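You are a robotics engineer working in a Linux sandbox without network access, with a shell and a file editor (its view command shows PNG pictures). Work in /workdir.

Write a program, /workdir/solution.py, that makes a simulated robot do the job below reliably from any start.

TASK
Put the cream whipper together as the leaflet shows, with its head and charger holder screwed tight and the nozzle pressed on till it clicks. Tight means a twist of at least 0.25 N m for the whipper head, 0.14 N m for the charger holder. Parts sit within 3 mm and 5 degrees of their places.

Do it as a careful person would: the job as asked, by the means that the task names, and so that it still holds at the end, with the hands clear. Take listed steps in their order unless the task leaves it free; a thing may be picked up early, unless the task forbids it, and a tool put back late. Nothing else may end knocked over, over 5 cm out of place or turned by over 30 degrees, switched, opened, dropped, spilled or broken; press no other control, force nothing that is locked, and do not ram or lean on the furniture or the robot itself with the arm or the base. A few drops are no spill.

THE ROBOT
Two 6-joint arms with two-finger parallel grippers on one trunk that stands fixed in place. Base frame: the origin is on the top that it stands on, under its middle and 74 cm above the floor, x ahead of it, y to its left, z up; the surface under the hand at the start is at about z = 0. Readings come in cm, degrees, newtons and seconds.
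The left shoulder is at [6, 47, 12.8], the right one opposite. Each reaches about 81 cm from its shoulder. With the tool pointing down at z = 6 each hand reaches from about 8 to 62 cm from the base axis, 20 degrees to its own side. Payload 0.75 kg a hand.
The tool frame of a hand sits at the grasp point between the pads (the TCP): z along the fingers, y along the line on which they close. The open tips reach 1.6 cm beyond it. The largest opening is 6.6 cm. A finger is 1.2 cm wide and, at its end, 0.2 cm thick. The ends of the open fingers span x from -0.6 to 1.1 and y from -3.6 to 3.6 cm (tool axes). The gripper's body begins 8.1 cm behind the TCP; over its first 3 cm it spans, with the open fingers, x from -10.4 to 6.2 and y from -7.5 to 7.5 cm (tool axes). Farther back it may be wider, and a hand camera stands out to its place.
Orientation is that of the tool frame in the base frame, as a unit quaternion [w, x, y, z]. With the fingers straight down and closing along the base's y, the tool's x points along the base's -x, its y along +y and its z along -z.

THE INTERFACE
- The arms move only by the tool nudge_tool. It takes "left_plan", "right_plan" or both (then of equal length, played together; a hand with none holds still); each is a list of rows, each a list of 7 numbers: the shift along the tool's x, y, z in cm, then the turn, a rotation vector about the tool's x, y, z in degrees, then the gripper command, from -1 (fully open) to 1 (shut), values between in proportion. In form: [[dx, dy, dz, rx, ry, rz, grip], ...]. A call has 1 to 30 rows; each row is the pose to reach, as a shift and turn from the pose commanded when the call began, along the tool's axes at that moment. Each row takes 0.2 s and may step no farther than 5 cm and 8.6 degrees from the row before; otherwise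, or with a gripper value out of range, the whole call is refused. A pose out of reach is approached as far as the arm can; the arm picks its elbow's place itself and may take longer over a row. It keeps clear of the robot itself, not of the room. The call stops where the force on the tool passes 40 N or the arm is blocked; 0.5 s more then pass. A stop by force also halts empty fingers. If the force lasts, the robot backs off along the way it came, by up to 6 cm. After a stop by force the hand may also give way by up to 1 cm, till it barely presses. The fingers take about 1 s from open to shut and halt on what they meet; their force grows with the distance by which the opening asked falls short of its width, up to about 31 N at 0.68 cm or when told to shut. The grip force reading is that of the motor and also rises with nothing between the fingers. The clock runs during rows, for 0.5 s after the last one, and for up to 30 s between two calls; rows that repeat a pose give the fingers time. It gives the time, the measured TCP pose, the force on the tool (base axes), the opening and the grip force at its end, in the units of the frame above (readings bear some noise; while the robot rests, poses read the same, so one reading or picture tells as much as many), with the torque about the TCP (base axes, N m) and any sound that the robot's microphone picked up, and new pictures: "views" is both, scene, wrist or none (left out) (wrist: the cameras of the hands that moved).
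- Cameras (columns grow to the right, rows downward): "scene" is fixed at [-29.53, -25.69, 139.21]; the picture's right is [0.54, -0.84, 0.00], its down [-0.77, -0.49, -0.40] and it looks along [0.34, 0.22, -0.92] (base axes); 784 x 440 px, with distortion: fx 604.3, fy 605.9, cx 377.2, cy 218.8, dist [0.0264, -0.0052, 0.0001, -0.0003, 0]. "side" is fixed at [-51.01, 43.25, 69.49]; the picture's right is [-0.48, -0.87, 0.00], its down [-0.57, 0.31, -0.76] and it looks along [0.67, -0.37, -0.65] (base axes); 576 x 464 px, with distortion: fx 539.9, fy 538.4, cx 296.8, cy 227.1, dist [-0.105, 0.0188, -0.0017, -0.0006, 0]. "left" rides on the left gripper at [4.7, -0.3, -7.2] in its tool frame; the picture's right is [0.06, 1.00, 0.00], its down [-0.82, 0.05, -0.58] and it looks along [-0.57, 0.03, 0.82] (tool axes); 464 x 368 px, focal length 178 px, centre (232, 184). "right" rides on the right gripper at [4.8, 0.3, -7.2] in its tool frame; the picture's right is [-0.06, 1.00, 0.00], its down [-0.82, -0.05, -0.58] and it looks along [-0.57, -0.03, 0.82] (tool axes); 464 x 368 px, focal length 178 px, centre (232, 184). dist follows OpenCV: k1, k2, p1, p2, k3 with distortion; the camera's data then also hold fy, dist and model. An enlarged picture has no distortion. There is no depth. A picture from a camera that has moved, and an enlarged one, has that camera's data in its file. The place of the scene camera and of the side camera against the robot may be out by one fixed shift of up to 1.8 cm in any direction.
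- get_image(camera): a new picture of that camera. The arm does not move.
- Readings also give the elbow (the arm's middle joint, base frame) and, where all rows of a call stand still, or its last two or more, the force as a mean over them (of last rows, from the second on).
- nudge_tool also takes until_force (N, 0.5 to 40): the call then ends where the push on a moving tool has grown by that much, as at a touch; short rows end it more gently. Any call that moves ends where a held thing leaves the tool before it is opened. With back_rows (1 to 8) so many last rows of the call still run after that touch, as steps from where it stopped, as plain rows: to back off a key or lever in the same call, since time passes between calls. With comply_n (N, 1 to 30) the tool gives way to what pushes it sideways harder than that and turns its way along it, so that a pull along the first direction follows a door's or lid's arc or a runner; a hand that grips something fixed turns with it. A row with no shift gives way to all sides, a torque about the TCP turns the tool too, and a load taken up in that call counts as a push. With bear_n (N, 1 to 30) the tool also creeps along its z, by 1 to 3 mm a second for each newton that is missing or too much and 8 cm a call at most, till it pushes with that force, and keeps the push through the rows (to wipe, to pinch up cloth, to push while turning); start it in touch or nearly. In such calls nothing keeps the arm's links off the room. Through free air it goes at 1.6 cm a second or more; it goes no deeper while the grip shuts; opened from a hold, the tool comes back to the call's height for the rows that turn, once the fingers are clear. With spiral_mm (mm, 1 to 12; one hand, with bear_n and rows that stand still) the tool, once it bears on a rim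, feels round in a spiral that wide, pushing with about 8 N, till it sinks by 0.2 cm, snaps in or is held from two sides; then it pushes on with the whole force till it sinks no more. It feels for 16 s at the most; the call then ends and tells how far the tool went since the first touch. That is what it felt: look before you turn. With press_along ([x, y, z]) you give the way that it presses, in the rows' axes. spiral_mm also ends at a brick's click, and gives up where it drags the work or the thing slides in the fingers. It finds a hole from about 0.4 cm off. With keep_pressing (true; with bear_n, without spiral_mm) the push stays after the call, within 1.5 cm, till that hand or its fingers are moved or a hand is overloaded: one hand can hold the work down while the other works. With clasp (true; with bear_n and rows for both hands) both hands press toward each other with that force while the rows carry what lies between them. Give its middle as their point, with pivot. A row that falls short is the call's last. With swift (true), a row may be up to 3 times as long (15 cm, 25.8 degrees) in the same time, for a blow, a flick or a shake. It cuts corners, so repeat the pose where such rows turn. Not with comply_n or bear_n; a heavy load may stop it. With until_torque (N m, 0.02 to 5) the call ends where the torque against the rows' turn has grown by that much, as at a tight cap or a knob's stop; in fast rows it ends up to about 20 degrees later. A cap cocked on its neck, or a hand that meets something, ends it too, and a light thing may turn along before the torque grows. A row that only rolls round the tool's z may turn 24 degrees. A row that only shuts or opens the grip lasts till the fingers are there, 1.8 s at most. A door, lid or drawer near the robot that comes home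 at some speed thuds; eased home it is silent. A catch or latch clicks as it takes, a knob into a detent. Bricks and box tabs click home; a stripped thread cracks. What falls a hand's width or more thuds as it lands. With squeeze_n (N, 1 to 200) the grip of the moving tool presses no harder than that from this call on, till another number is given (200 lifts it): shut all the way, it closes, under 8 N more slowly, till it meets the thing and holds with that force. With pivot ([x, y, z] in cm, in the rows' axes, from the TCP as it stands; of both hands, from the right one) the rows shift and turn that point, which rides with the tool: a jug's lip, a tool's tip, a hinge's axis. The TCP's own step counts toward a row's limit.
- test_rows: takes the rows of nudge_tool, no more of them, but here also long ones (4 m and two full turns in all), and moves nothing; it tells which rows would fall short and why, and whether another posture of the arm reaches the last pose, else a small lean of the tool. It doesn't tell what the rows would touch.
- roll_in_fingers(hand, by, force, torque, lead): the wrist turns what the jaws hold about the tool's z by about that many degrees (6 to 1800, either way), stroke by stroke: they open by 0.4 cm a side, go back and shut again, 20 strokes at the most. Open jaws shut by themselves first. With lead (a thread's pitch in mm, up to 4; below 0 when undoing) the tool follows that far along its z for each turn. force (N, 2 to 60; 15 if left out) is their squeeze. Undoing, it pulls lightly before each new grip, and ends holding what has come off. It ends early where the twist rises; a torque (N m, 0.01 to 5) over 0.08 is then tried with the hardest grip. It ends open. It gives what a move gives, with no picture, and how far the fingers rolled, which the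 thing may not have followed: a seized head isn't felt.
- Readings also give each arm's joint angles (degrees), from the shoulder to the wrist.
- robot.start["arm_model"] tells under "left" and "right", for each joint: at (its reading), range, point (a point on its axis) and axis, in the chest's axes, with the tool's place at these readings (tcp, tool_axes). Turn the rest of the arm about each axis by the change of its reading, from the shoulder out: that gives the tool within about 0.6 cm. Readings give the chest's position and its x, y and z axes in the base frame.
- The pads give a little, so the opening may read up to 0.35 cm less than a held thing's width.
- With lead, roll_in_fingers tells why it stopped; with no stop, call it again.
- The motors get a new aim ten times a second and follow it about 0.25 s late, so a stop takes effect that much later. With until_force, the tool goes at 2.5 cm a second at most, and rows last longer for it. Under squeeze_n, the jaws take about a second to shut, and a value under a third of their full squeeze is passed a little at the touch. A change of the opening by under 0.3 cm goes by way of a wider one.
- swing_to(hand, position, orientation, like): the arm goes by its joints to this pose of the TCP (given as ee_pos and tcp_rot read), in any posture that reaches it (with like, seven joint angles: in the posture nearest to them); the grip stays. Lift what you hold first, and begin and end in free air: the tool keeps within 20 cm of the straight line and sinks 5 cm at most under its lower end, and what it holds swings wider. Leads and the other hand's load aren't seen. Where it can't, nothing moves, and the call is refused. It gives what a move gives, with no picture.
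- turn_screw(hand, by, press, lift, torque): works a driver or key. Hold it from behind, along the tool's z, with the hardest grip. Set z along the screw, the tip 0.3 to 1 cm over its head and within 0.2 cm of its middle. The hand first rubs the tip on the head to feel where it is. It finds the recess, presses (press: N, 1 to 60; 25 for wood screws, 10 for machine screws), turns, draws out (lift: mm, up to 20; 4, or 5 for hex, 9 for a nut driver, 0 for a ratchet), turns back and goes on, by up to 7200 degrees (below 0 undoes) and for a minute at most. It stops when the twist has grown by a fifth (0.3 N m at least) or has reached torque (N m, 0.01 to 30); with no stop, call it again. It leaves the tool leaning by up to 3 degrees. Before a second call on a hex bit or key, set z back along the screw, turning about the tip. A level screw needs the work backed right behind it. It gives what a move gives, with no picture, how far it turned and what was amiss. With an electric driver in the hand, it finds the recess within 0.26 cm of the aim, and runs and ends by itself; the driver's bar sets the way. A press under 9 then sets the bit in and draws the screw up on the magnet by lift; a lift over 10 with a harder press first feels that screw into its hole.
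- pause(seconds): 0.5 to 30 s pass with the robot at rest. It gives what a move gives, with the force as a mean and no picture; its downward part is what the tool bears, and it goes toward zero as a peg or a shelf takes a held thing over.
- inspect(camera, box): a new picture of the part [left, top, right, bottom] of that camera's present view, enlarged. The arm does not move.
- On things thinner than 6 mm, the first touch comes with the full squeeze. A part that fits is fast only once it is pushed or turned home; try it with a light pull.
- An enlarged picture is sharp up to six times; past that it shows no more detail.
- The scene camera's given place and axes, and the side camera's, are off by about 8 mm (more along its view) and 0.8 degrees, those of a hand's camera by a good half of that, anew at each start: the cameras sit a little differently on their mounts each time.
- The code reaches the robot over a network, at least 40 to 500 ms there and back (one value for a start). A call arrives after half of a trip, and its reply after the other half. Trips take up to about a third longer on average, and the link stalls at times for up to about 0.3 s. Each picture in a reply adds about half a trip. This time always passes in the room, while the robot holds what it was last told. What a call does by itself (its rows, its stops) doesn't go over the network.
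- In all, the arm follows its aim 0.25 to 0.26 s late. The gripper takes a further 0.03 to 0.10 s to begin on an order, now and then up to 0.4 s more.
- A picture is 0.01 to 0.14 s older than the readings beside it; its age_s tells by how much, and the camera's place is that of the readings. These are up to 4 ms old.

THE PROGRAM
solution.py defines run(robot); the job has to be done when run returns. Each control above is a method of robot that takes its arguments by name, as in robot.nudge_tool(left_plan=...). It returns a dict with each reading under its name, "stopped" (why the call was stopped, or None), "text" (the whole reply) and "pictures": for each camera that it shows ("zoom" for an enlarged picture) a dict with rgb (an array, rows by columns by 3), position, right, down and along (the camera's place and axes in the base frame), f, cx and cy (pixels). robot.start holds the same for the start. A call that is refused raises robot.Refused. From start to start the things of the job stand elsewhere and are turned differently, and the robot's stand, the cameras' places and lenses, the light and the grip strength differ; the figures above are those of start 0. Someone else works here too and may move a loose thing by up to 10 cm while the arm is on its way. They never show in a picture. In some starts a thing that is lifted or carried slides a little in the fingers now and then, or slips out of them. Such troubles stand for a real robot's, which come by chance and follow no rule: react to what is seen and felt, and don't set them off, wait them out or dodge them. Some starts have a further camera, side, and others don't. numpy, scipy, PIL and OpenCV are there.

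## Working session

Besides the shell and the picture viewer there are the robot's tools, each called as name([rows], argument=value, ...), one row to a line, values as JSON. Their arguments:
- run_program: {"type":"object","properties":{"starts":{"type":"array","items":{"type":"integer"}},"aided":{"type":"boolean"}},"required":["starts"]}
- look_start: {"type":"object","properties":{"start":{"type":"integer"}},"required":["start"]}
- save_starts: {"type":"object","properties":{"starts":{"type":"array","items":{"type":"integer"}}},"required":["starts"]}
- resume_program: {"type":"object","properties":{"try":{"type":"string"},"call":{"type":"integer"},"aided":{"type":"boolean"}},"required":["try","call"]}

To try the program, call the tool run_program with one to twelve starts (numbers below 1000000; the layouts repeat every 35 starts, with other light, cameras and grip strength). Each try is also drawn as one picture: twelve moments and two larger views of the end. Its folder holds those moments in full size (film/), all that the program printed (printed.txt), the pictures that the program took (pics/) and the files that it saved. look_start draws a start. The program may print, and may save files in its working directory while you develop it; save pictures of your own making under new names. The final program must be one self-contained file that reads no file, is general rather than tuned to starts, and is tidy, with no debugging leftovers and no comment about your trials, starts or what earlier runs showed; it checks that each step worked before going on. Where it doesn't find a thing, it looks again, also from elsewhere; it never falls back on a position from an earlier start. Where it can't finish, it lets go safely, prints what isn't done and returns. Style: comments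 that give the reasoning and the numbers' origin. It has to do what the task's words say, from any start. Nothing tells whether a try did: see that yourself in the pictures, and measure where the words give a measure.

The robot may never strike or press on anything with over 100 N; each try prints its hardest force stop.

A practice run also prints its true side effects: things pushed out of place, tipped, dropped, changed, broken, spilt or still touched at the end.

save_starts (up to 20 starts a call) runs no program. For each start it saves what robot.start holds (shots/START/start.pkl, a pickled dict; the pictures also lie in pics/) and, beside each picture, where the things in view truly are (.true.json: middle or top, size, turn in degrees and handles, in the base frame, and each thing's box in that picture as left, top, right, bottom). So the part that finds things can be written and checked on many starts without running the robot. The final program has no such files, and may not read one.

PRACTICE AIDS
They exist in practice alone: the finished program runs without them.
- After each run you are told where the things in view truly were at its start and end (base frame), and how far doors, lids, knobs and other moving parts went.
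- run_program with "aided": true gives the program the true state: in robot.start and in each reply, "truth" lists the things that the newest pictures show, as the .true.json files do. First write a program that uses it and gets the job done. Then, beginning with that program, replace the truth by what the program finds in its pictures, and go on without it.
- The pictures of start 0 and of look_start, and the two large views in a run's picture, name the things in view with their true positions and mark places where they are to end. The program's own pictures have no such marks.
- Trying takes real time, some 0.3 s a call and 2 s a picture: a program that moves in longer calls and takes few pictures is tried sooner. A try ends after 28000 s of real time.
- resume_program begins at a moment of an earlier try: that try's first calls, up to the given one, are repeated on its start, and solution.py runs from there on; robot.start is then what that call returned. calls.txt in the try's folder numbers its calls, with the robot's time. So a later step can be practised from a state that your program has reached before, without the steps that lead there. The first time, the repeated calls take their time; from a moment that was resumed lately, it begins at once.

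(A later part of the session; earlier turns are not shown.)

```bash
cd /workdir; cat src/i_plan.py
```

```text
# ---------------------------------------------------------------- choosing how to do it

HEADINGS = range(0, 360, 15)
Fetch = namedtuple("Fetch", "cost name arm tool hover spot")  # spot: where on the table it goes; None: on the whipper
# What it costs to stand a part on the table and take it anew. The charger stands on its neck and tips easily.
DETOUR = dict(gasket=2.0, head=1.2, charger=5.0, holder=2.0, nozzle=1.2)


def hand(heading, lean=0):
    """Fingers down and the hand camera looking toward the heading; with lean, the fingers point a little that way."""
    return spin(heading) @ pitch(180 - lean)


def leans(pose):
    """The angles at which a part may be held, from its axis or, if it is upside down, from the vertical.

    One that has fallen needs a quarter turn, for which the hand leans back as far as its motor clears the table. Failing
    that, a lying one is held crosswise and laid down the right way round first.
    """
    if lies(pose):
        return -38, -45, 52, -55, 60, 90, -90, -72, 72, -110, 110, -130
    return (-36, -40) if upturned(pose) else (0, 15, -15, 30, -30, 45, -45)


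def crosswise(hold):
    """Whether the hand can't stand the part upright."""
    return hold.axis[2] > -0.4


def footing(name, hold):
    """What a held part is set down on: its foot, or if it is held crosswise, the place under its middle.

    An upturned gasket is stood on its rim, with the hand leaning forward till its camera nears the table. It has then
    turned by over 90 degrees, and tips onto its foot when it is let go.
    """
    if not crosswise(hold):
        return hold
    if name in LYING:
        return hold @ lying(name, MID, 0).inv()
    return Pose(hold(SHAPES[name].middle), pitch(59 - 180)) @ Pose(-SHAPES[name].radius * UP)


def slant_cost(lean):
    """Leaning pads let a part creep, and leaning back brings the hand's motor down."""
    return (lean / 28) ** 2 + 0.3 * (lean < 0)


def grasp(name, pose, R):
    """The tool pose, turned as R, that has the pads' middle on the part's axis."""
    grip, raised = GRIPS[name], 0.5 * upturned(pose)  # by so much the tips clear the table beside an upturned gasket
    return Pose(pose(grip.height * UP) + raised * UP, R) @ Pose((-TIP_X, 0, grip.depth - TIP))


def opening_for(name):
    return min(OPEN, GRIPS[name].width + 2.2)


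def misses_lever(tool, head):
    """The lever points along the head's y; from 20 degrees before its x to 60 after, the open fingers pass it."""
    return abs(wrap(bearing(tool.R[:, 1]) - head.yaw - 20, 180)) <= 30


def upright(hold, heading):
    """The tool's orientation, with this heading, at which the part that it holds stands upright."""
    R = between(pitch(180) @ hold.axis, UP) @ pitch(180)
    return spin(heading + 90 - bearing(R[:, 1])) @ R


def carrying(hold, heading, foot, aside=0.0):
    """The tool pose that has the part upright with its foot at a point, or that far beyond it along the heading."""
    R = upright(hold, heading)
    return Pose(foot + aside * spin(heading)[:, 0] - R @ hold.p, R)


def peek(name, things, heading):
    """How far beyond its seat a part is held at first. The nozzle needs that only if the holder is on the camera's side."""
    return 0.0 if name == "nozzle" and abs(wrap(heading - things["head"].yaw)) < 90 else SEATS[name].aside


def stance(bottle, heading):
    """The way to a side grip: down before the bottle, then in. The hand's motor is on top, its camera underneath.

    The tips pass the axis by 0.8 cm only, as the fingers' roots are too narrow for the bottle.
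    """
    return [Pose(bottle.p + spin(heading) @ vec(-back, 0, z), spin(heading) @ pitch(95))
            for back, z in ((10, 20), (9, 13), (7, 7.5), (0.8, 7.5))]


def without(things, *names):
    return {name: pose for name, pose in things.items() if name not in names}


class Planner:
    """Geometry only: which arm takes a part and how, and where the whipper is built. things maps names to poses."""

    def __init__(self, arms, eyes):
        self.arms, self.eyes = arms, eyes
        self.failed = []  # (arm, tool pose) of the takings and settings that went wrong, so that others are tried first
        self.useless = []  # (arm, name, hold) of the parts that had to be put back

    def other(self, arm):
        return next(other for other in self.arms.values() if other is not arm)

    def room(self, arm, things, beside=None):
        """beside: the other arm's joint angles, if not its present ones."""
        other = self.other(arm)
        return Room(arm, self.eyes.obstacles(things) + [(Balls(other.balls(other.angles if beside is None else beside, OPEN)), Pose())])

    @staticmethod
    def cost(room, poses, opening, least=0.5, like=PARK, elbow=28):
        """Low for a run of poses that is well clear of everything and far from the joints' limits; inf if it can't be.

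        At an elbow reading of 28 degrees the arm has 1 cm of reach left; beyond 145 it is too stiff to touch gently.
        """
        path = room.arm.solve(poses, like)
        if path is None or not all(a[2] > elbow and abs(a[5]) < 165 and bent(a, like) for a in path):
            return np.inf
        gap, elbows = room.gap(path, opening), np.array(path)[:, 2]
        strain = (abs(path[0][5]) / 240 + abs(path[0][3]) / 120 + max(0, 25 - min(abs(a[4]) for a in path)) / 10
                  + max(0, 42 - elbows.min()) / 30 + max(0, elbows.max() - 145) / 8)
        return np.inf if gap < least else 1.2 * max(0.0, least + 1.3 - gap) + strain

    def misgiving(self, arm, tool, axis):
        """A surcharge for each failure at this place with this axis of the tool pointing the same way."""
        return 1.5 * sum(other is arm and norm(pose.p - tool.p) < 1.5 and angle_between(pose.R[:, axis], tool.R[:, axis]) < 12
                         for other, pose in self.failed)

    def takings(self, arm, name, things, lean, beside):
        """The ways to take a part at one lean, best first. The hand comes from above the bottle's height if it can."""
        room, pose, ways = self.room(arm, without(things, name), beside), things[name], []
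        for R in [pose.R @ hand(180 * (lean < 0), lean)] if lies(pose) else [hand(heading, lean) for heading in HEADINGS]:
            tool = grasp(name, pose, R)
            if name == "head" and not misses_lever(tool, pose):
                continue
            for extra, height in ((0, 16), (0.5, 10)):
                rise = max(height - GRIPS[name].height, 10 if name == "bottle" else 5)
                hover = rise / -tool.axis[2]
                cost = self.cost(room, [tool.moved(rise * UP), *[backed(tool, f * hover) for f in (1, 0.6, 0.3, 0)],
                                        tool.moved(rise / 2 * UP)], opening_for(name))
                if cost < np.inf:
                    ways.append(Fetch(cost + extra + slant_cost(lean) + self.misgiving(arm, tool, 2), name, arm, tool, hover, None))
                    break
        return sorted(ways, key=lambda way: way.cost)

    def setting(self, arm, name, hold, things, beside=None, spot=None):
        """(cost, heading) of the best way to put a held part on the whipper, or on a spot of the table."""
        room = self.room(arm, things if spot is not None else without(things, "gasket", "charger", *["bottle"] * (name in ("gasket", "head"))), beside)
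        least, elbow = (0.3, 28) if arm.load else (0.55, 38)  # a plan keeps a reserve, as no part sits quite as planned
        repeats = sum(other is arm and part == name and angle_between(held.axis, hold.axis) < 7 for other, part, held in self.useless)

        def way(heading):
            if spot is not None:
                poses = [carrying(footing(name, hold), heading, spot + z * UP) for z in (10, 5, 0)]
            else:
                seat = SEATS[name]
                poses = [carrying(hold, heading, seat_point(name, things, z), aside)
                         for z, aside in ((seat.over + 3, peek(name, things, heading)), (seat.over + 1, 0), (seat.rest, 0))]
            cost = self.cost(room, poses + [backed(poses[-1], 6)], opening_for(name), least, elbow=elbow)
            cost += self.misgiving(arm, poses[-1], 1) + 1.5 * max(0, repeats - 1) * (spot is None)
            if crosswise(hold) and name in LYING and cost < np.inf:  # what counts is whether it can then be taken aslant
                onward = self.takings(arm, name, {**things, name: resting(name, poses[-1] @ hold)}, -38, beside)
                cost += onward[0].cost if onward else 20
            return cost, heading

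        return (np.inf, 0) if crosswise(hold) and spot is None else min(way(heading) for heading in HEADINGS)

    def fetch(self, name, things, arms, beside=PARK, spot=None):
        """The best way for one of these arms to take a part and set it on the whipper, or on a spot; None if none."""
        best = Fetch(np.inf, name, None, None, None, None)
        for lean in leans(things[name]):
            again = slant_cost(lean) * (spot is None)  # the lean tells once more where the part has to fit
            for arm in arms if slant_cost(lean) + again < best.cost else ():
                for way in self.takings(arm, name, things, lean, beside)[:1]:
                    if way.cost + again < best.cost:
                        cost, _ = self.setting(arm, name, way.tool.inv() @ things[name], without(things, name), beside, spot)
                        best = min(best, way._replace(cost=way.cost + again + cost, spot=spot), key=lambda way: way.cost)
        return best if best.arm else None

    def easiest(self, arm, name, things):
        """The least cost for this arm of merely taking a part."""
        best = np.inf
        for lean in leans(things[name]):
            if slant_cost(lean) < best:
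                best = min([best] + [way.cost for way in self.takings(arm, name, things, lean, PARK)])
        return best

    def fitters(self, name, worker):
        """The arms that may put a part on. The nozzle is pressed on while the other arm holds the bottle."""
        return [worker] if name == "nozzle" else [worker, self.other(worker)]

    def relay(self, name, things, worker):
        """The best way to stand a part where it is easier to take, with the cost of going on from there; or None."""
        rest, choices = without(things, name), []
        spots = self.free_spots(rest, 3.5)
        for giver in self.arms.values():
            def guess(spot):  # best at 42 cm from both shoulders, with room all round
                return (max(abs(norm(spot - SHOULDER[arm.side]) - 42) for arm in (giver, worker)) / 3
                        + max(0, 14 - norm(spot - things["bottle"].p)) + max(0, 10 - min(norm(pose.p - spot) for pose in rest.values())))

            found = 0
            for spot in sorted(spots, key=guess)[:30:2] if self.easiest(giver, name, things) < np.inf else ():
                onward = self.fetch(name, dict(rest, **{name: Pose(spot, spin(things[name].yaw))}), self.fitters(name, worker))
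                way = onward and self.fetch(name, things, [giver], spot=spot)
                if way:
                    choices.append(way._replace(cost=way.cost + onward.cost + DETOUR[name]))
                    found += 1
                if found == 3:
                    break
        return min(choices, key=lambda way: way.cost, default=None)

    def clearing(self, name, things):
        """The best way to move a loose part that hems this one in to a roomy spot; or None."""
        ways = []
        for other in [other for other in things if other in SEATS and other != name and other not in self.eyes.built]:
            rest = without(things, other)
            if min(self.easiest(arm, name, rest) for arm in self.arms.values()) < np.inf:
                spots = [spot for spot in self.free_spots(rest, 5) if norm(spot - things[name].p) > 14]
                for spot in sorted(spots, key=lambda spot: norm(spot - things[other].p))[:20:4]:
                    ways.append(self.fetch(other, things, self.arms.values(), spot=spot))
        return min(filter(None, ways), key=lambda way: way.cost + DETOUR[way.name], default=None)

    def delivery(self, name, things, worker):
        """The best way to bring a part to the whipper, or a stage nearer to it; or None."""
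        ways = [self.fetch(name, things, self.fitters(name, worker))]
        if not ways[0] or ways[0].cost > DETOUR[name] + 1.5:
            ways.append(self.relay(name, things, worker))
        if not any(ways) and min(self.easiest(arm, name, things) for arm in self.arms.values()) == np.inf:
            return self.clearing(name, things)
        return min(filter(None, ways), key=lambda way: way.cost, default=None)

    def viewpoint(self, arm, point):
        """A level hand pose from which its camera sees a point 39 degrees aslant, as a tilt hardly shows from above."""
        room = self.room(arm, self.eyes.things())
        return min((Pose(point + spin(heading) @ vec(-6, 0, 6), hand(heading)) for heading in HEADINGS),
                   key=lambda pose: self.cost(room, [pose], OPEN) + norm(turn_of(pose.R @ arm.tool.R.T)) / 90)

    def screwing(self, worker, things):
        """The cost for this arm of turning parts on the bottle: 300 degrees of roll at the head's and holder's heights."""
        bottle = things["bottle"].p
        outward = bearing(bottle - SHOULDER[worker.side])
        poses = [Pose(bottle + spin(outward) @ vec(out, 0, z), hand(outward + way * turned))
                 for out, z, way in ((0, 14, 1), (1.4, 26.5, -1)) for turned in range(-150, 151, 50)]
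        return self.cost(self.room(worker, without(things, "bottle", *SEATS), PARK), poses, OPEN, 1.5)

    def steadying(self, helper, things, beside=None):
        """(cost, heading) of the best side grip on the bottle."""
        room, bottle = self.room(helper, without(things, *self.eyes.built), beside), things["bottle"]
        straight = bearing(bottle.p - SHOULDER[helper.side])
        return min((self.cost(room, stance(bottle, straight + off), OPEN, 1.0, READY) + abs(off) / 60, straight + off)
                   for off in range(-70, 71, 10))

    def free_spots(self, things, apart):
        """Spots of the table that lie this far from all things and 8 cm from its edge."""
        spots = grid(np.arange(2, 36, 2), np.arange(-26, 27, 2))
        for solid, pose in self.eyes.obstacles(things):
            spots = spots[solid.distance(pose.inv()(spots + 0.5 * UP)) > apart]
        return spots[self.eyes.table.distance(spots) < -8] if self.eyes.table else spots

    def effort(self, worker, things):
        """The cost of the rest of the job, with the bottle where it is in things and this arm doing the turning."""
        helper = self.other(worker)
        total = self.screwing(worker, things)
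        if total < np.inf:
            total += self.steadying(helper, without(things, "gasket", "head"), PARK)[0]
        head = Pose(things["bottle"].p + 12 * UP, spin(bearing(things["bottle"].p - SHOULDER[worker.side])))
        for name in SEATS:
            if total == np.inf or name in self.eyes.built:
                continue
            if name in things:
                way = self.fetch(name, things, self.fitters(name, worker))
                cost = way.cost + 0.5 * (way.arm is helper) if way else 30
                if cost > DETOUR[name] + 2:  # 2 stands for a relay's other three moves
                    cost = min(cost, min(self.easiest(arm, name, things) for arm in (worker, helper)) + DETOUR[name] + 2)
                total += cost
            things = without(things, name)
            if name in ("head", "holder"):
                things[name] = head if name == "head" else things["head"] @ Pose((*INLET, SEATS[name].rest))
        return total

    def site(self, things):
        """(worker, spot): the arm that turns the parts, and where the bottle should stand (None: where it is)."""
        choices = [(self.effort(arm, things), arm, None) for arm in self.arms.values()]
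        if "gasket" not in self.eyes.built:
            rest = without(things, "bottle")

            def guess(arm, spot):  # best at 40 cm from the shoulder, with the parts in reach and room all round
                shared = norm(spot - SHOULDER[self.other(arm).side]) < 60
                far = sum(0.8 if shared and name != "nozzle" else 2 for name in rest
                          if name in SEATS and norm(rest[name].p - SHOULDER[arm.side]) > 62)
                near = min(norm(pose.p - spot) for pose in rest.values())
                return abs(norm(spot - SHOULDER[arm.side]) - 42) / 5 + far + max(0, 12 - near) / 2

            ranked = sorted(((arm, spot) for arm in self.arms.values() for spot in self.free_spots(rest, 5)),
                            key=lambda choice: guess(*choice))
            tried = []
            for arm, spot in ranked:
                if len(tried) == 7 or min(choice[0] for choice in choices) < 6:
                    break
                there = dict(rest, bottle=Pose(spot))
                if any(arm is other and norm(spot - place) < 4 for other, place in tried) or self.screwing(arm, there) > 1.5:
                    continue
                cost = self.effort(arm, there)
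                way = cost < np.inf and self.fetch("bottle", dict(rest, bottle=things["bottle"]), self.arms.values(), spot=spot)
                if way:
                    tried.append((arm, spot))
                    choices.append((cost + way.cost + 3, arm, spot))
        cost, arm, spot = min(choices, key=lambda choice: choice[0])
        if cost == np.inf:
            raise Mishap("there is no place to build the whipper")
        return arm, spot
```

```bash
cd /workdir; cat src/h_eyes.py
```

```text
# ---------------------------------------------------------------- keeping track of the things

class Eyes:
    """Where everything is. Each picture checks the things in it, and looks for those that have gone missing."""

    def __init__(self, robot, survey, arms):
        self.robot, self.survey, self.arms = robot, survey, arms
        self.marks = {}  # the things whose place is known, with their landmarks
        self.built = {"bottle": 0.0}  # the parts of the whipper so far, with the heights of their feet
        self.upset = {}  # the things that were taken up or have gone missing, with their last poses
        self.leaflet = self.table = None
        pictures = robot.start["pictures"]
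        self.fixed = [name for name in ("scene", "side") if name in pictures]
        for name in self.fixed:
            survey.add_camera(name, View(pictures[name]).given)
        for side, arm in arms.items():
            survey.add_camera(side, arm.reading.inv() @ View(pictures[side]).given)
        for side in arms:
            self.sight_fingers(self.view(side, pictures[side]))
        self.overview(self.view("scene", pictures["scene"]))

    def pose(self, name):
        if name not in self.marks:
            raise Mishap(f"the {name} is not where it was")
        return self.survey.mark(self.marks[name])

    def things(self):
        return {name: self.pose(name) for name in self.marks}

    def expect(self, name, pose, spread=20.0, rise=0.003):
        """From now on the thing is taken to be at this pose, give or take spread sideways and rise in height."""
        self.marks[name] = self.survey.add_mark(pose, spread, rise)
        self.upset.pop(name, None)

    def forget(self, name):
        """The thing has to be found anew; if it is a part of the whipper, the whole whipper has."""
        for part in self.marks.keys() & (self.built if name in self.built else [name]):
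            self.upset[part] = self.pose(part)
            del self.marks[part]

    def loosen(self):
        """The whipper may have been nudged."""
        for name in [name for name in self.showing() if name in self.marks]:
            self.expect(name, Pose((*self.pose(name).p[:2], self.built[name]), self.pose(name).R), 0.25)

    def add(self, name, pose):
        """A part has been put on the whipper."""
        self.built[name] = pose.p[2]
        self.expect(name, pose, 0.15)
        for hidden in self.built.keys() - self.showing():
            self.marks.pop(hidden, None)

    def remove(self, name):
        """A part is not on the whipper after all."""
        del self.built[name]
        self.forget(name)
        for part in self.showing() if "bottle" in self.marks else ():
            if part not in self.marks:
                self.expect(part, self.pose(SEATS[part].on) @ Pose((*SEATS[part].at, SEATS[part].rest)), 0.15)

    def showing(self):
        """The whipper's parts but for the gasket under the head and the charger in the holder."""
        return [name for name in self.built if dict(gasket="head", charger="holder").get(name) not in self.built]

    @property
    def top(self):
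        """The whipper's uppermost large part, by which it is found."""
        return [name for name in self.built if name in ("bottle", "gasket", "head")][-1]

    @property
    def next(self):
        return next((name for name in SEATS if name not in self.built), None)

    def lost(self):
        held = [arm.load for arm in self.arms.values()]
        return [name for name in SHAPES if name not in self.marks and name not in held
                and (name not in self.built or name == self.top)]

    def solids(self, things):
        solids = [(HULLS[name], pose) for name, pose in things.items()] + [(hull, Pose()) for hull in FIXED]
        if "head" in things:
            solids.append((HULLS["lever"], things["head"]))
        return solids + ([(HULLS["leaflet"], self.leaflet.pose)] if self.leaflet else [])

    def obstacles(self, things):
        """What an arm keeps clear of: also the last place of a missing thing, as it may well still be there."""
        return self.solids({**without(self.upset, *[arm.load for arm in self.arms.values()]), **things})

    def view(self, camera, picture):
        view = View(picture)
        view.name, view.angles = camera, None
        if camera in self.arms:
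            self.arms[camera].refine(view.given @ self.survey.mounts[camera].inv())
            view.angles = self.arms[camera].angles.copy()
        return self.dress(view)

    def dress(self, view):
        """The picture with its camera's pose as now estimated, and with what stands in its way."""
        view = copy.copy(view)
        view.pose, view.covers = self.survey.camera(view.name, view.angles), self.solids({})
        for side, arm in self.arms.items():
            if side == view.name:
                view.covers += [(hull, arm.tool) for hull in finger_hulls(arm.width)]
            else:
                view.covers.append((Balls(arm.balls(arm.angles, arm.width) * (1, 1, 1, 0.85)), Pose()))
            if arm.load:
                view.covers.append((SHAPES[arm.load], arm.carried))
        return view

    def take(self, camera):
        return self.view(camera, self.robot.get_image(camera=camera)["pictures"][camera])

    def zoom(self, view, point):
        """An enlargement at about 14 pixels per cm around a point."""
        size = vec(view.w, view.h) * view.scale(point) / 14
        corner = np.clip(view.pixels(point) - size / 2, 0, vec(view.w, view.h) - size)
        reply = self.robot.inspect(camera=view.name, box=[int(v) for v in (*corner, *(corner + size))])
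        return self.view(view.name, reply["pictures"]["zoom"])

    def sight_fingers(self, view):
        arm = self.arms[view.name]
        view.covers = []
        found = fit(view, finger_edges(arm.width), arm.tool, [0.6] * 3 + [0.4] * 3, 1.3 * view.scale(arm.tool.p),
                    depths=np.arange(-2.1, 2.2, 0.3))
        if found.merit > 0.3:
            self.survey.absorb({"fingers": found})

    def others(self, view, name):
        """The other things, as far as they could hide some of this one."""
        sight = unit(view.pose.p - self.pose(name).p) if name in self.marks else None
        return [(SHAPES[other], self.pose(other)) for other in self.marks if other != name and
                (sight is None or norm(np.cross(self.pose(other).p - self.pose(name).p, sight)) < 17)]

    def search(self, view, name):
        """Fits of a thing on any spot that no other thing takes up. A part that fell may also be in its seat."""
        family = self.built if name in self.built else [name]
        rest = {other: pose for other, pose in self.things().items() if other not in family}
        spots = SPOTS
        for solid, pose in self.solids(rest):
            spots = spots[solid.distance(pose.inv()(spots + 0.5 * UP)) > 0.6 * SHAPES[name].radius]
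        spots = spots + self.built.get(name, 0) * UP
        if name in self.upset and name == self.next and SEATS[name].on in rest:
            spots = np.r_[spots, [seat_point(name, rest, SEATS[name].rest)]]
        others = [(SHAPES[other], rest[other]) for other in rest]
        fits = standing(view, name, spots, others)
        if name in LYING and (name in self.upset or name in self.marks):
            fits += toppled(view, name, spots[spots[:, 2] == 0], others)
        return sorted(fits, key=lambda found: -found.score)

    def confirm(self, view, name):
        """A fit of the thing near its known place, False if it should show there but doesn't, None if it is hidden."""
        pose, others = self.pose(name), self.others(view, name)
        shape, find = (LYING[name].shape, toppled) if lies(pose) else (SHAPES[name], standing)
        outline = Outline(view, shape, pose, others)
        shown, doubt = len(outline) / outline.total, self.survey.doubt(view, pose(shape.middle), self.marks[name])
        if shown < 0.3 or lies(pose) and not steep(view, pose.p):
            return None
        if doubt < 0.45 or upturned(pose):
            loose, reach = [doubt + 0.1] * 3 + [0.5, 0.5, 4], 3 * doubt * view.scale(pose.p) + 2
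            found = fit(view, shape, pose, loose, reach, others)
            if name == "head" and found.merit < 0.55:  # its rim fits however it is turned
                turned = fit(view, shape, best_yaw(view, shape, found.pose, 3, others), loose, reach, others)
                found = turned if turned.merit > found.merit + 0.05 else found
            if found.merit > 0.28 and found.shown > 0.3:
                return found
        else:
            around = np.arange(-3 * doubt, 3 * doubt + 0.5, 0.5)
            spots = grid(around, around) + (*pose(shape.middle)[:2], self.built.get(name, 0))
            found = max(find(view, name, spots, others, 2), key=lambda found: found.score, default=None)
            if found and sure(name, found):
                return found
        return False if shown > 0.7 else None

    def update(self, view):
        """Use a picture; returns the fits of the things seen in it."""
        answers = {name: self.confirm(view, name) for name in self.marks}
        seen = {name: found for name, found in answers.items() if found}
        odd = self.survey.absorb({self.marks[name]: found for name, found in seen.items()})
        view = self.dress(view)
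        for name in SHAPES:
            doubted = answers.get(name) is False or self.marks.get(name) in odd
            if doubted and name in seen and seen[name].merit < 0.55:
                del seen[name]
            if not (name in self.lost() or doubted and (name not in self.built or name == self.top)):
                continue
            fits = self.search(view, name)
            if fits and sure(name, fits[0]):
                seen[name] = fits[0]
                self.moved(name, fits[0])
            elif doubted and self.gone(view, name):
                print(f"the {name} has gone from its place")
                self.forget(name)
        if "gasket" in seen and "gasket" not in self.built and "gasket" in self.marks:
            found = right_way_up(seen["gasket"])
            if found is not seen["gasket"] and found.merit > 0.28:
                print("the gasket lies " + ("upside down" if upturned(found.pose) else "the right way up"))
                seen["gasket"] = found
                self.pin("gasket", found)
        return seen

    def gone(self, view, name):
        """Whether there is nothing but table where the thing should show."""
        shape, pose = SHAPES[name], self.pose(name)
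        known = self.survey.doubt(view, pose(shape.middle), self.marks[name]) < 0.5
        return known and np.nanmean(view.sample(view.tint("table"), pose(shape.colour[1])[None])) > 0.85

    def pin(self, name, found):
        """Let one sighting alone say where a thing is. That cancels the arm's flex in the posture it was taken in."""
        seen = found.outline.local[:, 2].mean() * UP  # its axis, at the height of the edges that show
        pose = resting(name, found.pose, self.built.get(name, 0))
        self.expect(name, pose.moved((found.pose(seen) - pose(seen)) * (1, 1, 0)))
        self.survey.absorb({self.marks[name]: found})

    def moved(self, name, found):
        if name not in self.built and found.pose.p[2] > 5:
            print(f"the {name} is in its seat")
            return self.add(name, Pose(seat_point(name, self.things(), SEATS[name].rest), spin(found.pose.yaw)))
        if name in self.marks and norm(found.pose.p - self.pose(name).p) > 1:
            print(f"the {name} has moved by {norm(found.pose.p - self.pose(name).p):.1f} cm")
        if lies(found.pose):
            print(f"the {name} lies on its side")
        self.pin(name, found)
        for part in self.showing() if name in self.built else ():
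            if part != name:
                at = SEATS[part].at if part in SEATS else MID
                self.expect(part, self.pose(name) @ Pose((*at, self.built[part] - self.built[name])), 0.15)

    def overview(self, view):
        """Use a picture of a fixed camera, which also shows the leaflet and how far the table goes."""
        view.covers = [cover for cover in view.covers if cover[0] is not HULLS["leaflet"]]
        found = find_leaflet(view)
        if found and found.match > 0.6 and (not self.leaflet or found.merit * found.match > 0.8 * self.leaflet.merit * self.leaflet.match):
            self.leaflet = found
        if view.name == "scene":
            self.table = find_table(view)
        self.update(self.dress(view))

    def scan(self):
        """Look at the table with the fixed cameras, enlarging what might be a missing thing."""
        for camera in self.fixed:
            view = self.take(camera)
            self.overview(view)
            for name in self.lost():
                for found in self.search(view, name):
                    if name in self.lost() and found.match > 0.35:
                        self.update(self.zoom(view, found.pose(SHAPES[name].middle)))
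            if self.leaflet and not self.lost():
                break

    def look(self, arm):
        """Use a picture of a hand's camera: first for what it holds, then for what stands around."""
        view = self.take(arm.side)
        if arm.load:
            self.in_hand(arm, view)
        return self.update(self.dress(view))

    def sight(self, arm, name):
        """Look, and place a thing by this picture; returns its fit."""
        found = self.look(arm).get(name)
        if not found:
            self.forget(name)
            raise Mishap(f"the {name} does not show where it should")
        self.pin(name, found)
        return found

    def sight_flank(self, arm):
        """Place the bottle by its two sides, as the hand sees them that is about to grip it."""
        view, pose = self.take(arm.side), self.pose("bottle")
        found = fit(view, FLANK, pose, [0.5, 0.5, 0.02, 0.3, 0.3, 1], 1.5 * view.scale(pose(FLANK.middle)), depths=(-1, -0.5, 0, 0.5, 1))
        if found.merit < 0.3 or self.survey.absorb({self.marks["bottle"]: found}):
            self.forget("bottle")
            raise Mishap("the bottle does not show where it should")
        self.pin("bottle", found)
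        return found

    def gasket_axis(self, arm):
        """The gasket's axis in the neck, fitted without taking it to be upright. It points toward the low side."""
        view, pose = self.sight(arm, "gasket").view, self.pose("gasket")
        fits = [fit(view, GASKET_TOP, pose.moved(0.02 * norm(tilt) * UP, tilt), [0.15, 0.15, 0.3, 5, 5, 0.1], 0.3 * view.scale(pose.p))
                for tilt in (np.zeros(3), *hoops((8, 0), n=4))]
        return max(fits, key=lambda found: found.merit).pose.axis

    def in_hand(self, arm, view, fresh=False):
        """Measure how the load sits; fresh: it has just been gripped and still stands on the table.

        One picture can't tell a shift across the fingers from a slide along them. But a part that still stands has not
        slid, and later it can only slide. The pads keep it centred and square between them all along.
        """
        name, shape, hold, close = arm.load, SHAPES[arm.load].plain(), arm.hold, copy.copy(view)
        close.pose, close.covers = self.survey.mount(arm.side), [(hull, Pose()) for hull in finger_hulls(arm.width)]
        if arm.width < 0.5 * GRIPS[name].width:
            raise Mishap(f"the {name} has slipped out of the fingers")
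        loose = [0.12, 0.005, 0.25 if lies(arm.carried) else 0.03, 0.03, 0.3] if fresh else [0.02, 0.005, 0.25, 0.03, 0.6]
        found = fit(close, shape, hold, loose + [0.03 if shape.round else 2], 0.2 * close.scale(hold(shape.middle)),
                    origin=hold.inv()(PAD), axes=between(-UP, hold.axis))
        slid = not fresh and found.all_round < 0.3 and slid_in_hand(close, shape, hold)
        if slid and slid.all_round > max(0.33, 1.6 * found.all_round):
            print(f"the {name} has slid by {slid.pose.inv()(PAD)[2] - hold.inv()(PAD)[2]:.1f} cm and swivelled by "
                  f"{angle_between(slid.pose.axis, hold.axis):.0f} degrees in the fingers")
            found = slid
        arm.hold = found.pose
        if arm.firm and found.merit < 0.22 and not fresh:
            arm.firm = False
            raise Mishap(f"the {name} does not show in the fingers as it should")
        return found
```

```bash
cd /workdir; cat src/f_arm.py src/d_kin.py
```

```text
# ---------------------------------------------------------------- moving an arm

OPEN = 6.6
# Friction holds a joint until its aim leads by this much (degrees); measured by creeping each joint to and fro.
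PLAY = vec(0.17, 0.55, 0.35, 0.15, 0.17, 0.15)
STIFFNESS = vec(0.75, 3.0, 4.0, 0.17, 0.65, 0.18)  # N m per degree, from force readings against the joints' lag
SWEEP = vec(1.2, 1.0, 0.85, 0.4, 0.4, 0.25)  # the most that any bit of the arm moves, in cm per degree of each joint
PARK = vec(0, -19, 91, 0, 109, 0)  # drawn in, pointing ahead, hand down and above everything on the table
READY = vec(0, -19, 91, 0, -35, 0)  # the same with the wrist bent up, as it is for a grip from the side

# The arm as balls (x, y, z, radius), laid over pictures of it: a finger, the hand's rails, camera, motor and wrist.
FINGER_BALLS = np.array([(0.33, 0.15, 1.2, 0.65), (0.1, 0.45, 0, 1.0), (-0.1, 0.9, -1.6, 1.5), (0, 1.5, -3.6, 2.2),
                         (-0.2, 2.2, -6.3, 2.8)])
HAND_BALLS = np.array([*[(x, y, -9.9, 2.1) for x in (-1.9, 1.5) for y in (-5.9, -2, 2, 5.9)],
                       (4.9, 0, -8.4, 1.9), (3.8, 0, -11, 1.8), (-5.2, 0, -11.3, 2.6), (-9, -1.1, -12, 3.3),
                       (-9, 1.1, -12, 3.3), (0, 0, -13.5, 3.3), (0, 0, -17.5, 3.8)])
FOREARM_BALLS = np.array([(0, 5), (0.17, 5), (0.35, 3.8), (0.53, 3.8), (0.7, 4.5), (0.87, 5.5), (1, 5.5)])  # share, radius
UPPER_BALLS = np.array([(0.2, 3.5), (0.4, 3), (0.6, 3), (0.8, 3.5), (1, 5.5)])


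class Mishap(Exception):
    """Something did not go as it should; the job takes stock and tries again."""


def line(start, end, step=3.0, degrees=7.0):
    """Poses along the straight way, without the start."""
    shift, rotation = end.p - start.p, turn_of(end.R @ start.R.T)
    n = int(max(1, np.ceil(norm(shift) / step), np.ceil(norm(rotation) / degrees)))
    return [start.moved(shift * i / n, rotation * i / n) for i in range(1, n + 1)]


def backed(tool, distance):
    return tool @ Pose((0, 0, -distance))


def home(angles):
    """The rest posture with the wrist bent the same way."""
    return PARK if angles[4] > 0 else READY


def bent(angles, like):
    """Whether the wrist is bent the same way, and enough so that its two rolls can be told apart."""
    return angles[4] * np.sign(like[4]) > 12


class Arm:
    """Takes true tool poses and commands ahead of them by each joint's play and sag, which it learns as it goes."""

    def __init__(self, robot, side, survey):
        self.robot, self.side, self.survey = robot, side, survey
        self.signs = vec(-1, 1, 1, -1, 1, -1) if side == "left" else np.ones(6)
        self.read(robot.start)
        self.aim = self.angles.copy()  # the joint angles last commanded; rows are given from their pose
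        self.sag = np.zeros(6)
        self.grip = 1 - 2 * min(self.width, OPEN) / OPEN
        self.load = self.hold = None  # the name of what it carries, and that thing's pose in the tool frame
        self.firm, self.balks = True, 0  # whether the load sits well enough to be worked with; how often it missed its seat

    def read(self, reply):
        self.reply = reply
        self.angles = np.delete(reply[self.side + "_joint angles"], 2) * self.signs
        w, x, y, z = reply[self.side + "_tcp_rot"]
        self.refine(Pose(reply[self.side + "_ee_pos"], Rotation.from_quat([x, y, z, w]).as_matrix()))
        self.width, self.twist = reply[self.side + "_gripper_width"], reply[self.side + "_wrist_torque"][2]

    def refine(self, reading):
        """The tool's pose is read more finely than the joints."""
        self.reading, exact = reading, joints(self.side, reading, self.angles)
        if exact is not None and np.abs(exact - self.angles).max() < 2:
            self.angles = exact

    @property
    def tool(self):
        return self.survey.tool(self.side, self.angles)

    @property
    def carried(self):
        return self.tool @ self.hold

    def balls(self, angles, opening):
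        """Rows (x, y, z, radius): the fingers' ten come first, the upper arm's five last."""
        a, foot = angles + self.survey[self.side, "joints"], self.survey[self.side, "foot"]
        elbow, wrist, tool = links(self.side, a)
        fingers = [on_finger(FINGER_BALLS[:, :3], opening, side) for side in (-1, 1)]
        upper = (spin(a[0]) @ pitch(a[1]))[:, 2] * UPPER[2]
        centres = np.r_[tool(np.concatenate([*fingers, HAND_BALLS[:, :3]])), wrist + FOREARM_BALLS[:, :1] * (elbow - wrist),
                        SHOULDER[self.side] + UPPER_BALLS[:, :1] * upper]
        radii = [rows[:, -1] for rows in (FINGER_BALLS, FINGER_BALLS, HAND_BALLS, FOREARM_BALLS, UPPER_BALLS)]
        return np.c_[centres + foot, np.concatenate(radii)]

    def solve(self, poses, like=None):
        """Joint readings for a run of tool poses, or None where one is out of reach."""
        path, a = [], self.angles if like is None else like
        for pose in poses:
            a = self.survey.angles(self.side, pose, a)
            if a is None or (a < LOWEST).any() or (a > HIGHEST).any():
                return None
            path.append(a)
        return path

    def call(self, control, **arguments):
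        try:
            self.read(getattr(self.robot, control)(**arguments))
        except self.robot.Refused as refusal:
            raise Mishap(f"the {self.side} arm's move was refused ({refusal})") from None
        if self.reply["stopped"]:  # the robot now aims at where it is
            self.aim, self.sag = self.angles.copy(), np.zeros(6)
            if "left the tool" in self.reply["stopped"]:
                self.load = None
            if "amount asked" not in self.reply["stopped"]:
                raise Mishap(f"the {self.side} arm stopped ({self.reply['stopped']})")
        return not self.reply["stopped"]

    def leap(self, angles):
        """The robot's own move by the joints, which unlike rows can pass a straight wrist."""
        pose = links(self.side, angles)[2]
        x, y, z, w = Rotation.from_matrix(pose.R).as_quat().tolist()
        self.call("swing_to", hand=self.side, position=pose.p.tolist(), orientation=[w, x, y, z],
                  like=np.insert(angles * self.signs, 2, 0).tolist())
        self.aim, self.sag = angles.copy(), np.zeros(6)

    def flip(self):
        """From one rest posture to the other. The robot now and then finds no way, less often if the leap is short."""
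        rest = READY if home(self.angles) is PARK else PARK
        self.swing([np.r_[rest[:4], -25 * np.sign(rest[4]), 0]])
        for bend in (25, 20, 30, 35):
            if home(self.angles) is not rest:
                with suppress(Mishap):
                    self.leap(np.r_[rest[:4], bend * np.sign(rest[4]), 0])
        if home(self.angles) is not rest:
            raise Mishap(f"the {self.side} wrist would not bend the other way")
        self.swing([rest])

    def steps(self, a, b):
        """Joint angles from a to b that lie within a row's limits (5 cm, 8.6 degrees) of one another."""
        move = links(self.side, a)[2].inv() @ links(self.side, b)[2]
        if norm(move.p) < 4.9 and norm(turn_of(move.R)) < 8.45:
            return [b]
        return self.steps(a, (a + b) / 2) + self.steps((a + b) / 2, b)

    def send(self, aims, **options):
        """Command these joint angles, in as many rows and calls as their limits need. False: a stop asked for came."""
        steps = [step for a, b in zip([self.aim, *aims], aims) for step in self.steps(a, b)]
        while steps:
            start, rows = links(self.side, self.aim)[2].inv(), []
            while steps and len(rows) < 30:
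                move = start @ links(self.side, steps[0])[2]
                if norm(turn_of(move.R)) > 170:  # a rotation vector can't tell more than half a turn
                    break
                rows.append([*move.p.tolist(), *turn_of(move.R).tolist(), float(self.grip)])
                self.aim = steps.pop(0)
            if not self.call("nudge_tool", **{self.side + "_plan": rows}, **options):
                return False
            if "out of reach" in self.reply["text"] or np.abs(self.aim - self.angles).max() > 12:
                self.leap(self.angles)  # so that the robot's aim is known again
                raise Mishap(f"the {self.side} arm did not follow")
        return True

    def follow(self, path, push=None, rest=0, touching=False, **options):
        """Go through these joint readings; push is a force (N, base axes) to exert on whatever is there."""
        if path is None:
            raise Mishap(f"a pose is out of the {self.side} arm's reach")
        before = last = self.angles
        lead, aims = np.zeros(6), []
        for a in path:
            moving = np.abs(a - last) > 0.07
            lead, last = np.where(moving, PLAY * np.sign(a - last), lead), np.where(moving, a, last)
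            aims.append(a + lead + self.sag + self.yielding(a, push))
        done = self.send(aims + aims[-1:] * rest, **options)
        if done and push is None and not touching:
            lag = self.aim - self.angles
            told = np.where(lead != 0, lag - lead, np.clip(self.sag, lag - PLAY, lag + PLAY))
            # Each landing scatters by 0.1 degrees, so after a short move only a part of the miss is sag.
            self.sag += np.clip(0.45 + norm(self.angles - before) / 40, 0, 1) * np.clip(told - self.sag, -1.5, 1.5)
        return done

    def yielding(self, a, force):
        """By how much the joints give under a force at the tool."""
        if force is None:
            return np.zeros(6)
        points, axes = hinges(self.side, a)
        return np.cross(axes, links(self.side, a)[2].p - points) @ force / 100 / STIFFNESS

    def go(self, pose, step=2.0, within=None, **options):
        """Straight to a pose, step cm a row; with within (cm), correct until the readings say that it is that near."""
        self.follow(self.solve(line(self.tool, pose, step)), **options)
        for _ in range(7 if within else 0):
            before = self.miss(pose)
            if before < within:
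                return
            self.follow(self.solve([pose]))
            if self.miss(pose) > max(1.2, 0.8 * before):
                break
        if within and self.miss(pose) > max(within, 0.5):  # friction alone leaves less
            raise Mishap(f"something holds the {self.side} hand back")

    def miss(self, pose):
        off = pose.inv() @ self.tool
        return max(norm(off.p), 0.15 * norm(turn_of(off.R)))

    def swing(self, stops):
        """By the joints from stop to stop, easing in and out so that no corner is cut and a load isn't jolted."""
        path, last = [], self.angles
        for stop in stops:
            n = int(max(norm((stop - last) * SWEEP) / (2.2 if self.load else 3), np.abs(stop - last).max() / 6)) + 2
            path += [last + (stop - last) * (1 - np.cos(np.pi * i / n)) / 2 for i in range(1, n + 1)]
            last = stop
        self.follow(path, rest=1)

    def relax(self):
        """Aim at where the tool is, so that it no longer presses."""
        self.follow([self.angles], touching=True)

    def back_off(self):
        """Draw the fingers back from between things, as far as the arm can."""
        far = next((d for d in (6, 5, 4, 3) if self.solve([backed(self.tool, d)])), 0)
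        self.go(backed(self.tool, far) if far else self.tool.moved(5 * UP), step=1.5)

    def pause(self):
        self.call("pause", seconds=0.5)
        return self

    def open(self, width=OPEN):
        self.grip, self.load = 1 - 2 * min(width, OPEN) / OPEN, None
        self.send([self.aim])

    def shut(self):
        self.grip = 1
        self.send([self.aim] * 2)


class Room:
    """The solids that one arm has to keep clear of, and ways between them."""

    def __init__(self, arm, solids):
        self.arm, self.solids = arm, [(solid, pose.inv()) for solid, pose in solids]

    def body(self, angles, opening, loaded):
        balls = self.arm.balls(angles, opening)[:-5]
        if loaded:
            shape, place = SHAPES[self.arm.load], self.arm.survey.tool(self.arm.side, angles) @ self.arm.hold
            skin = hoops(*[(shape.radius, z) for z in np.linspace(0, shape.height, int(shape.height / 2) + 2)])
            balls = np.r_[balls, np.c_[place(skin), np.full(len(skin), 0.4)]]
        return balls

    def measure(self, path, opening, loaded=False):
        """For each posture the least distance (cm) to any solid, and the heights of all balls' undersides."""
        balls = np.array([self.body(a, opening, loaded) for a in path])
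        gaps = [(solid.distance(into(balls[..., :3])) - balls[..., 3]).min(1) for solid, into in self.solids]
        return np.min(gaps, 0), balls[..., 2] - balls[..., 3]

    def gap(self, path, opening):
        """The least distance along a path; -1 if it is None or takes more than the fingers within 0.7 cm of the table."""
        if path is None:
            return -1.0
        gaps, bottoms = self.measure(path, opening)
        return gaps.min() if bottoms[:, 10:].min() > 0.7 else -1.0

    def route(self, goal):
        """Joint stops from where the arm is to the goal: the shortest way by a few higher and drawn-in postures."""
        arm, loaded, rest = self.arm, self.arm.load is not None, home(goal)
        nodes = [arm.angles, goal]
        for a in nodes[:2]:
            tool = arm.survey.tool(arm.side, a)
            for pose in (tool.moved(7 * UP), tool.moved(15 * UP), backed(tool, 10)):
                nodes += arm.solve([pose], a) or []
            nodes += [rest + (a[0], 0, 0, 0, 0, roll) for roll in (a[5], 0)]
            nodes += [a + (0, -lift, 0, 0, lift * (rest is PARK), 0) for lift in (12, 25)]
        nodes += [rest + (a[0], 0, 0, 0, 0, b[5]) for a, b in ((arm.angles, goal), (goal, arm.angles))]
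        nodes = nodes[:2] + [a for a in nodes[2:] if (a > LOWEST).all() and (a < HIGHEST).all() and bent(a, rest)]
        ends, bottoms = self.measure(nodes[:2], arm.width, loaded)
        floor = min(15, bottoms.min()) - 1  # 14 cm is above anything that someone may have put in the way

        def free(a, b, margin, growth):  # less than the margin will do near an end that is itself closer
            path = np.linspace(a, b, int(norm((b - a) * SWEEP) / 1.5) + 3)
            gaps, bottoms = self.measure(path, arm.width, loaded)
            need = ends - 0.3 + growth * np.linalg.norm((path[:, None] - nodes[:2]) * SWEEP, axis=2)
            return bottoms.min() > floor and (gaps > np.minimum(margin, need.min(1))).all()

        for wanted in ((2, 0.15), (2, 0), (1.2, 0), (0.6, 0)):  # 2 cm covers sag and trailing with room to spare
            queue, reached = [(0.0, [0])], set()
            while queue:
                length, way = heapq.heappop(queue)
                if way[-1] in reached or len(way) > 1 and not free(nodes[way[-2]], nodes[way[-1]], *wanted):
                    continue
                if way[-1] == 1:
                    return [nodes[i] for i in way[1:]]
                reached.add(way[-1])
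                for i in set(range(len(nodes))) - reached:
                    heapq.heappush(queue, (length + 5 + norm((nodes[i] - nodes[way[-1]]) * SWEEP), way + [i]))
        raise Mishap(f"the {arm.side} arm has no free way")


# ---------------------------------------------------------------- arm geometry

# Lengths and joint ranges as in robot.start["arm_model"]. Angles here are: waist, shoulder, elbow, forearm roll,
# wrist pitch, wrist roll, all right-handed (the left arm's readings mirror the three rolls).
SHOULDER = {"left": vec(6, 47, 12.8), "right": vec(6, -47, 12.8)}
UPPER, FORE, HAND = vec(6, 0, 30), 30.0, 19.97
LOWEST, HIGHEST = vec(-175, -104, 2, -175, -105, -175), vec(175, 70, 178, 175, 126, 175)


def links(side, a):
    """Elbow point, wrist point and tool pose for joint angles a."""
    R = spin(a[0]) @ pitch(a[1])
    elbow = SHOULDER[side] + R @ UPPER
    R = R @ pitch(a[2])
    wrist = elbow + FORE * R[:, 2]
    R = R @ spin(a[3]) @ pitch(a[4]) @ spin(a[5])
    return elbow, wrist, Pose(wrist + HAND * R[:, 2], R)


def joints(side, tool, like):
    """Joint angles (elbow up, wrist most like the given angles) that give this tool pose, or None if too far."""
    w = tool.p - HAND * tool.axis - SHOULDER[side]
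    d, upper = norm(w), norm(UPPER)
    if not 8 < d < upper + FORE - 0.01:
        return None
    sight = np.degrees(np.arctan2(np.hypot(w[0], w[1]), w[2]))
    arm = sight - np.degrees(np.arccos((d * d + upper ** 2 - FORE ** 2) / (2 * d * upper)))
    fore = sight + np.degrees(np.arccos((d * d + FORE ** 2 - upper ** 2) / (2 * d * FORE)))
    shoulder = arm - bearing(UPPER[::-2])
    M = (spin(bearing(w)) @ pitch(fore)).T @ tool.R
    bend = np.degrees(np.arccos(np.clip(M[2, 2], -1, 1)))
    twist = bearing(M[:, 2])
    last = bearing(((spin(twist) @ pitch(bend)).T @ M)[:, 0])
    wrists = [like[3:] + wrap(vec(*wrist) - like[3:]) for wrist in ((twist, bend, last), (twist + 180, -bend, last + 180))]
    wrist = min(wrists, key=lambda v: norm((v - like[3:]) * (1, 2, 0.3)))
    return vec(bearing(w), shoulder, fore - shoulder, *wrist)


def hinges(side, a):
    """A point on each joint's axis and the axis' direction."""
    elbow, wrist, tool = links(side, a)
    across = spin(a[0])[:, 1]
    fore = unit(wrist - elbow)
    points = [SHOULDER[side], SHOULDER[side], elbow, wrist, wrist, wrist]
    return np.array(points), np.array([UP, across, across, fore, turn(fore * a[3]) @ across, tool.axis])
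```

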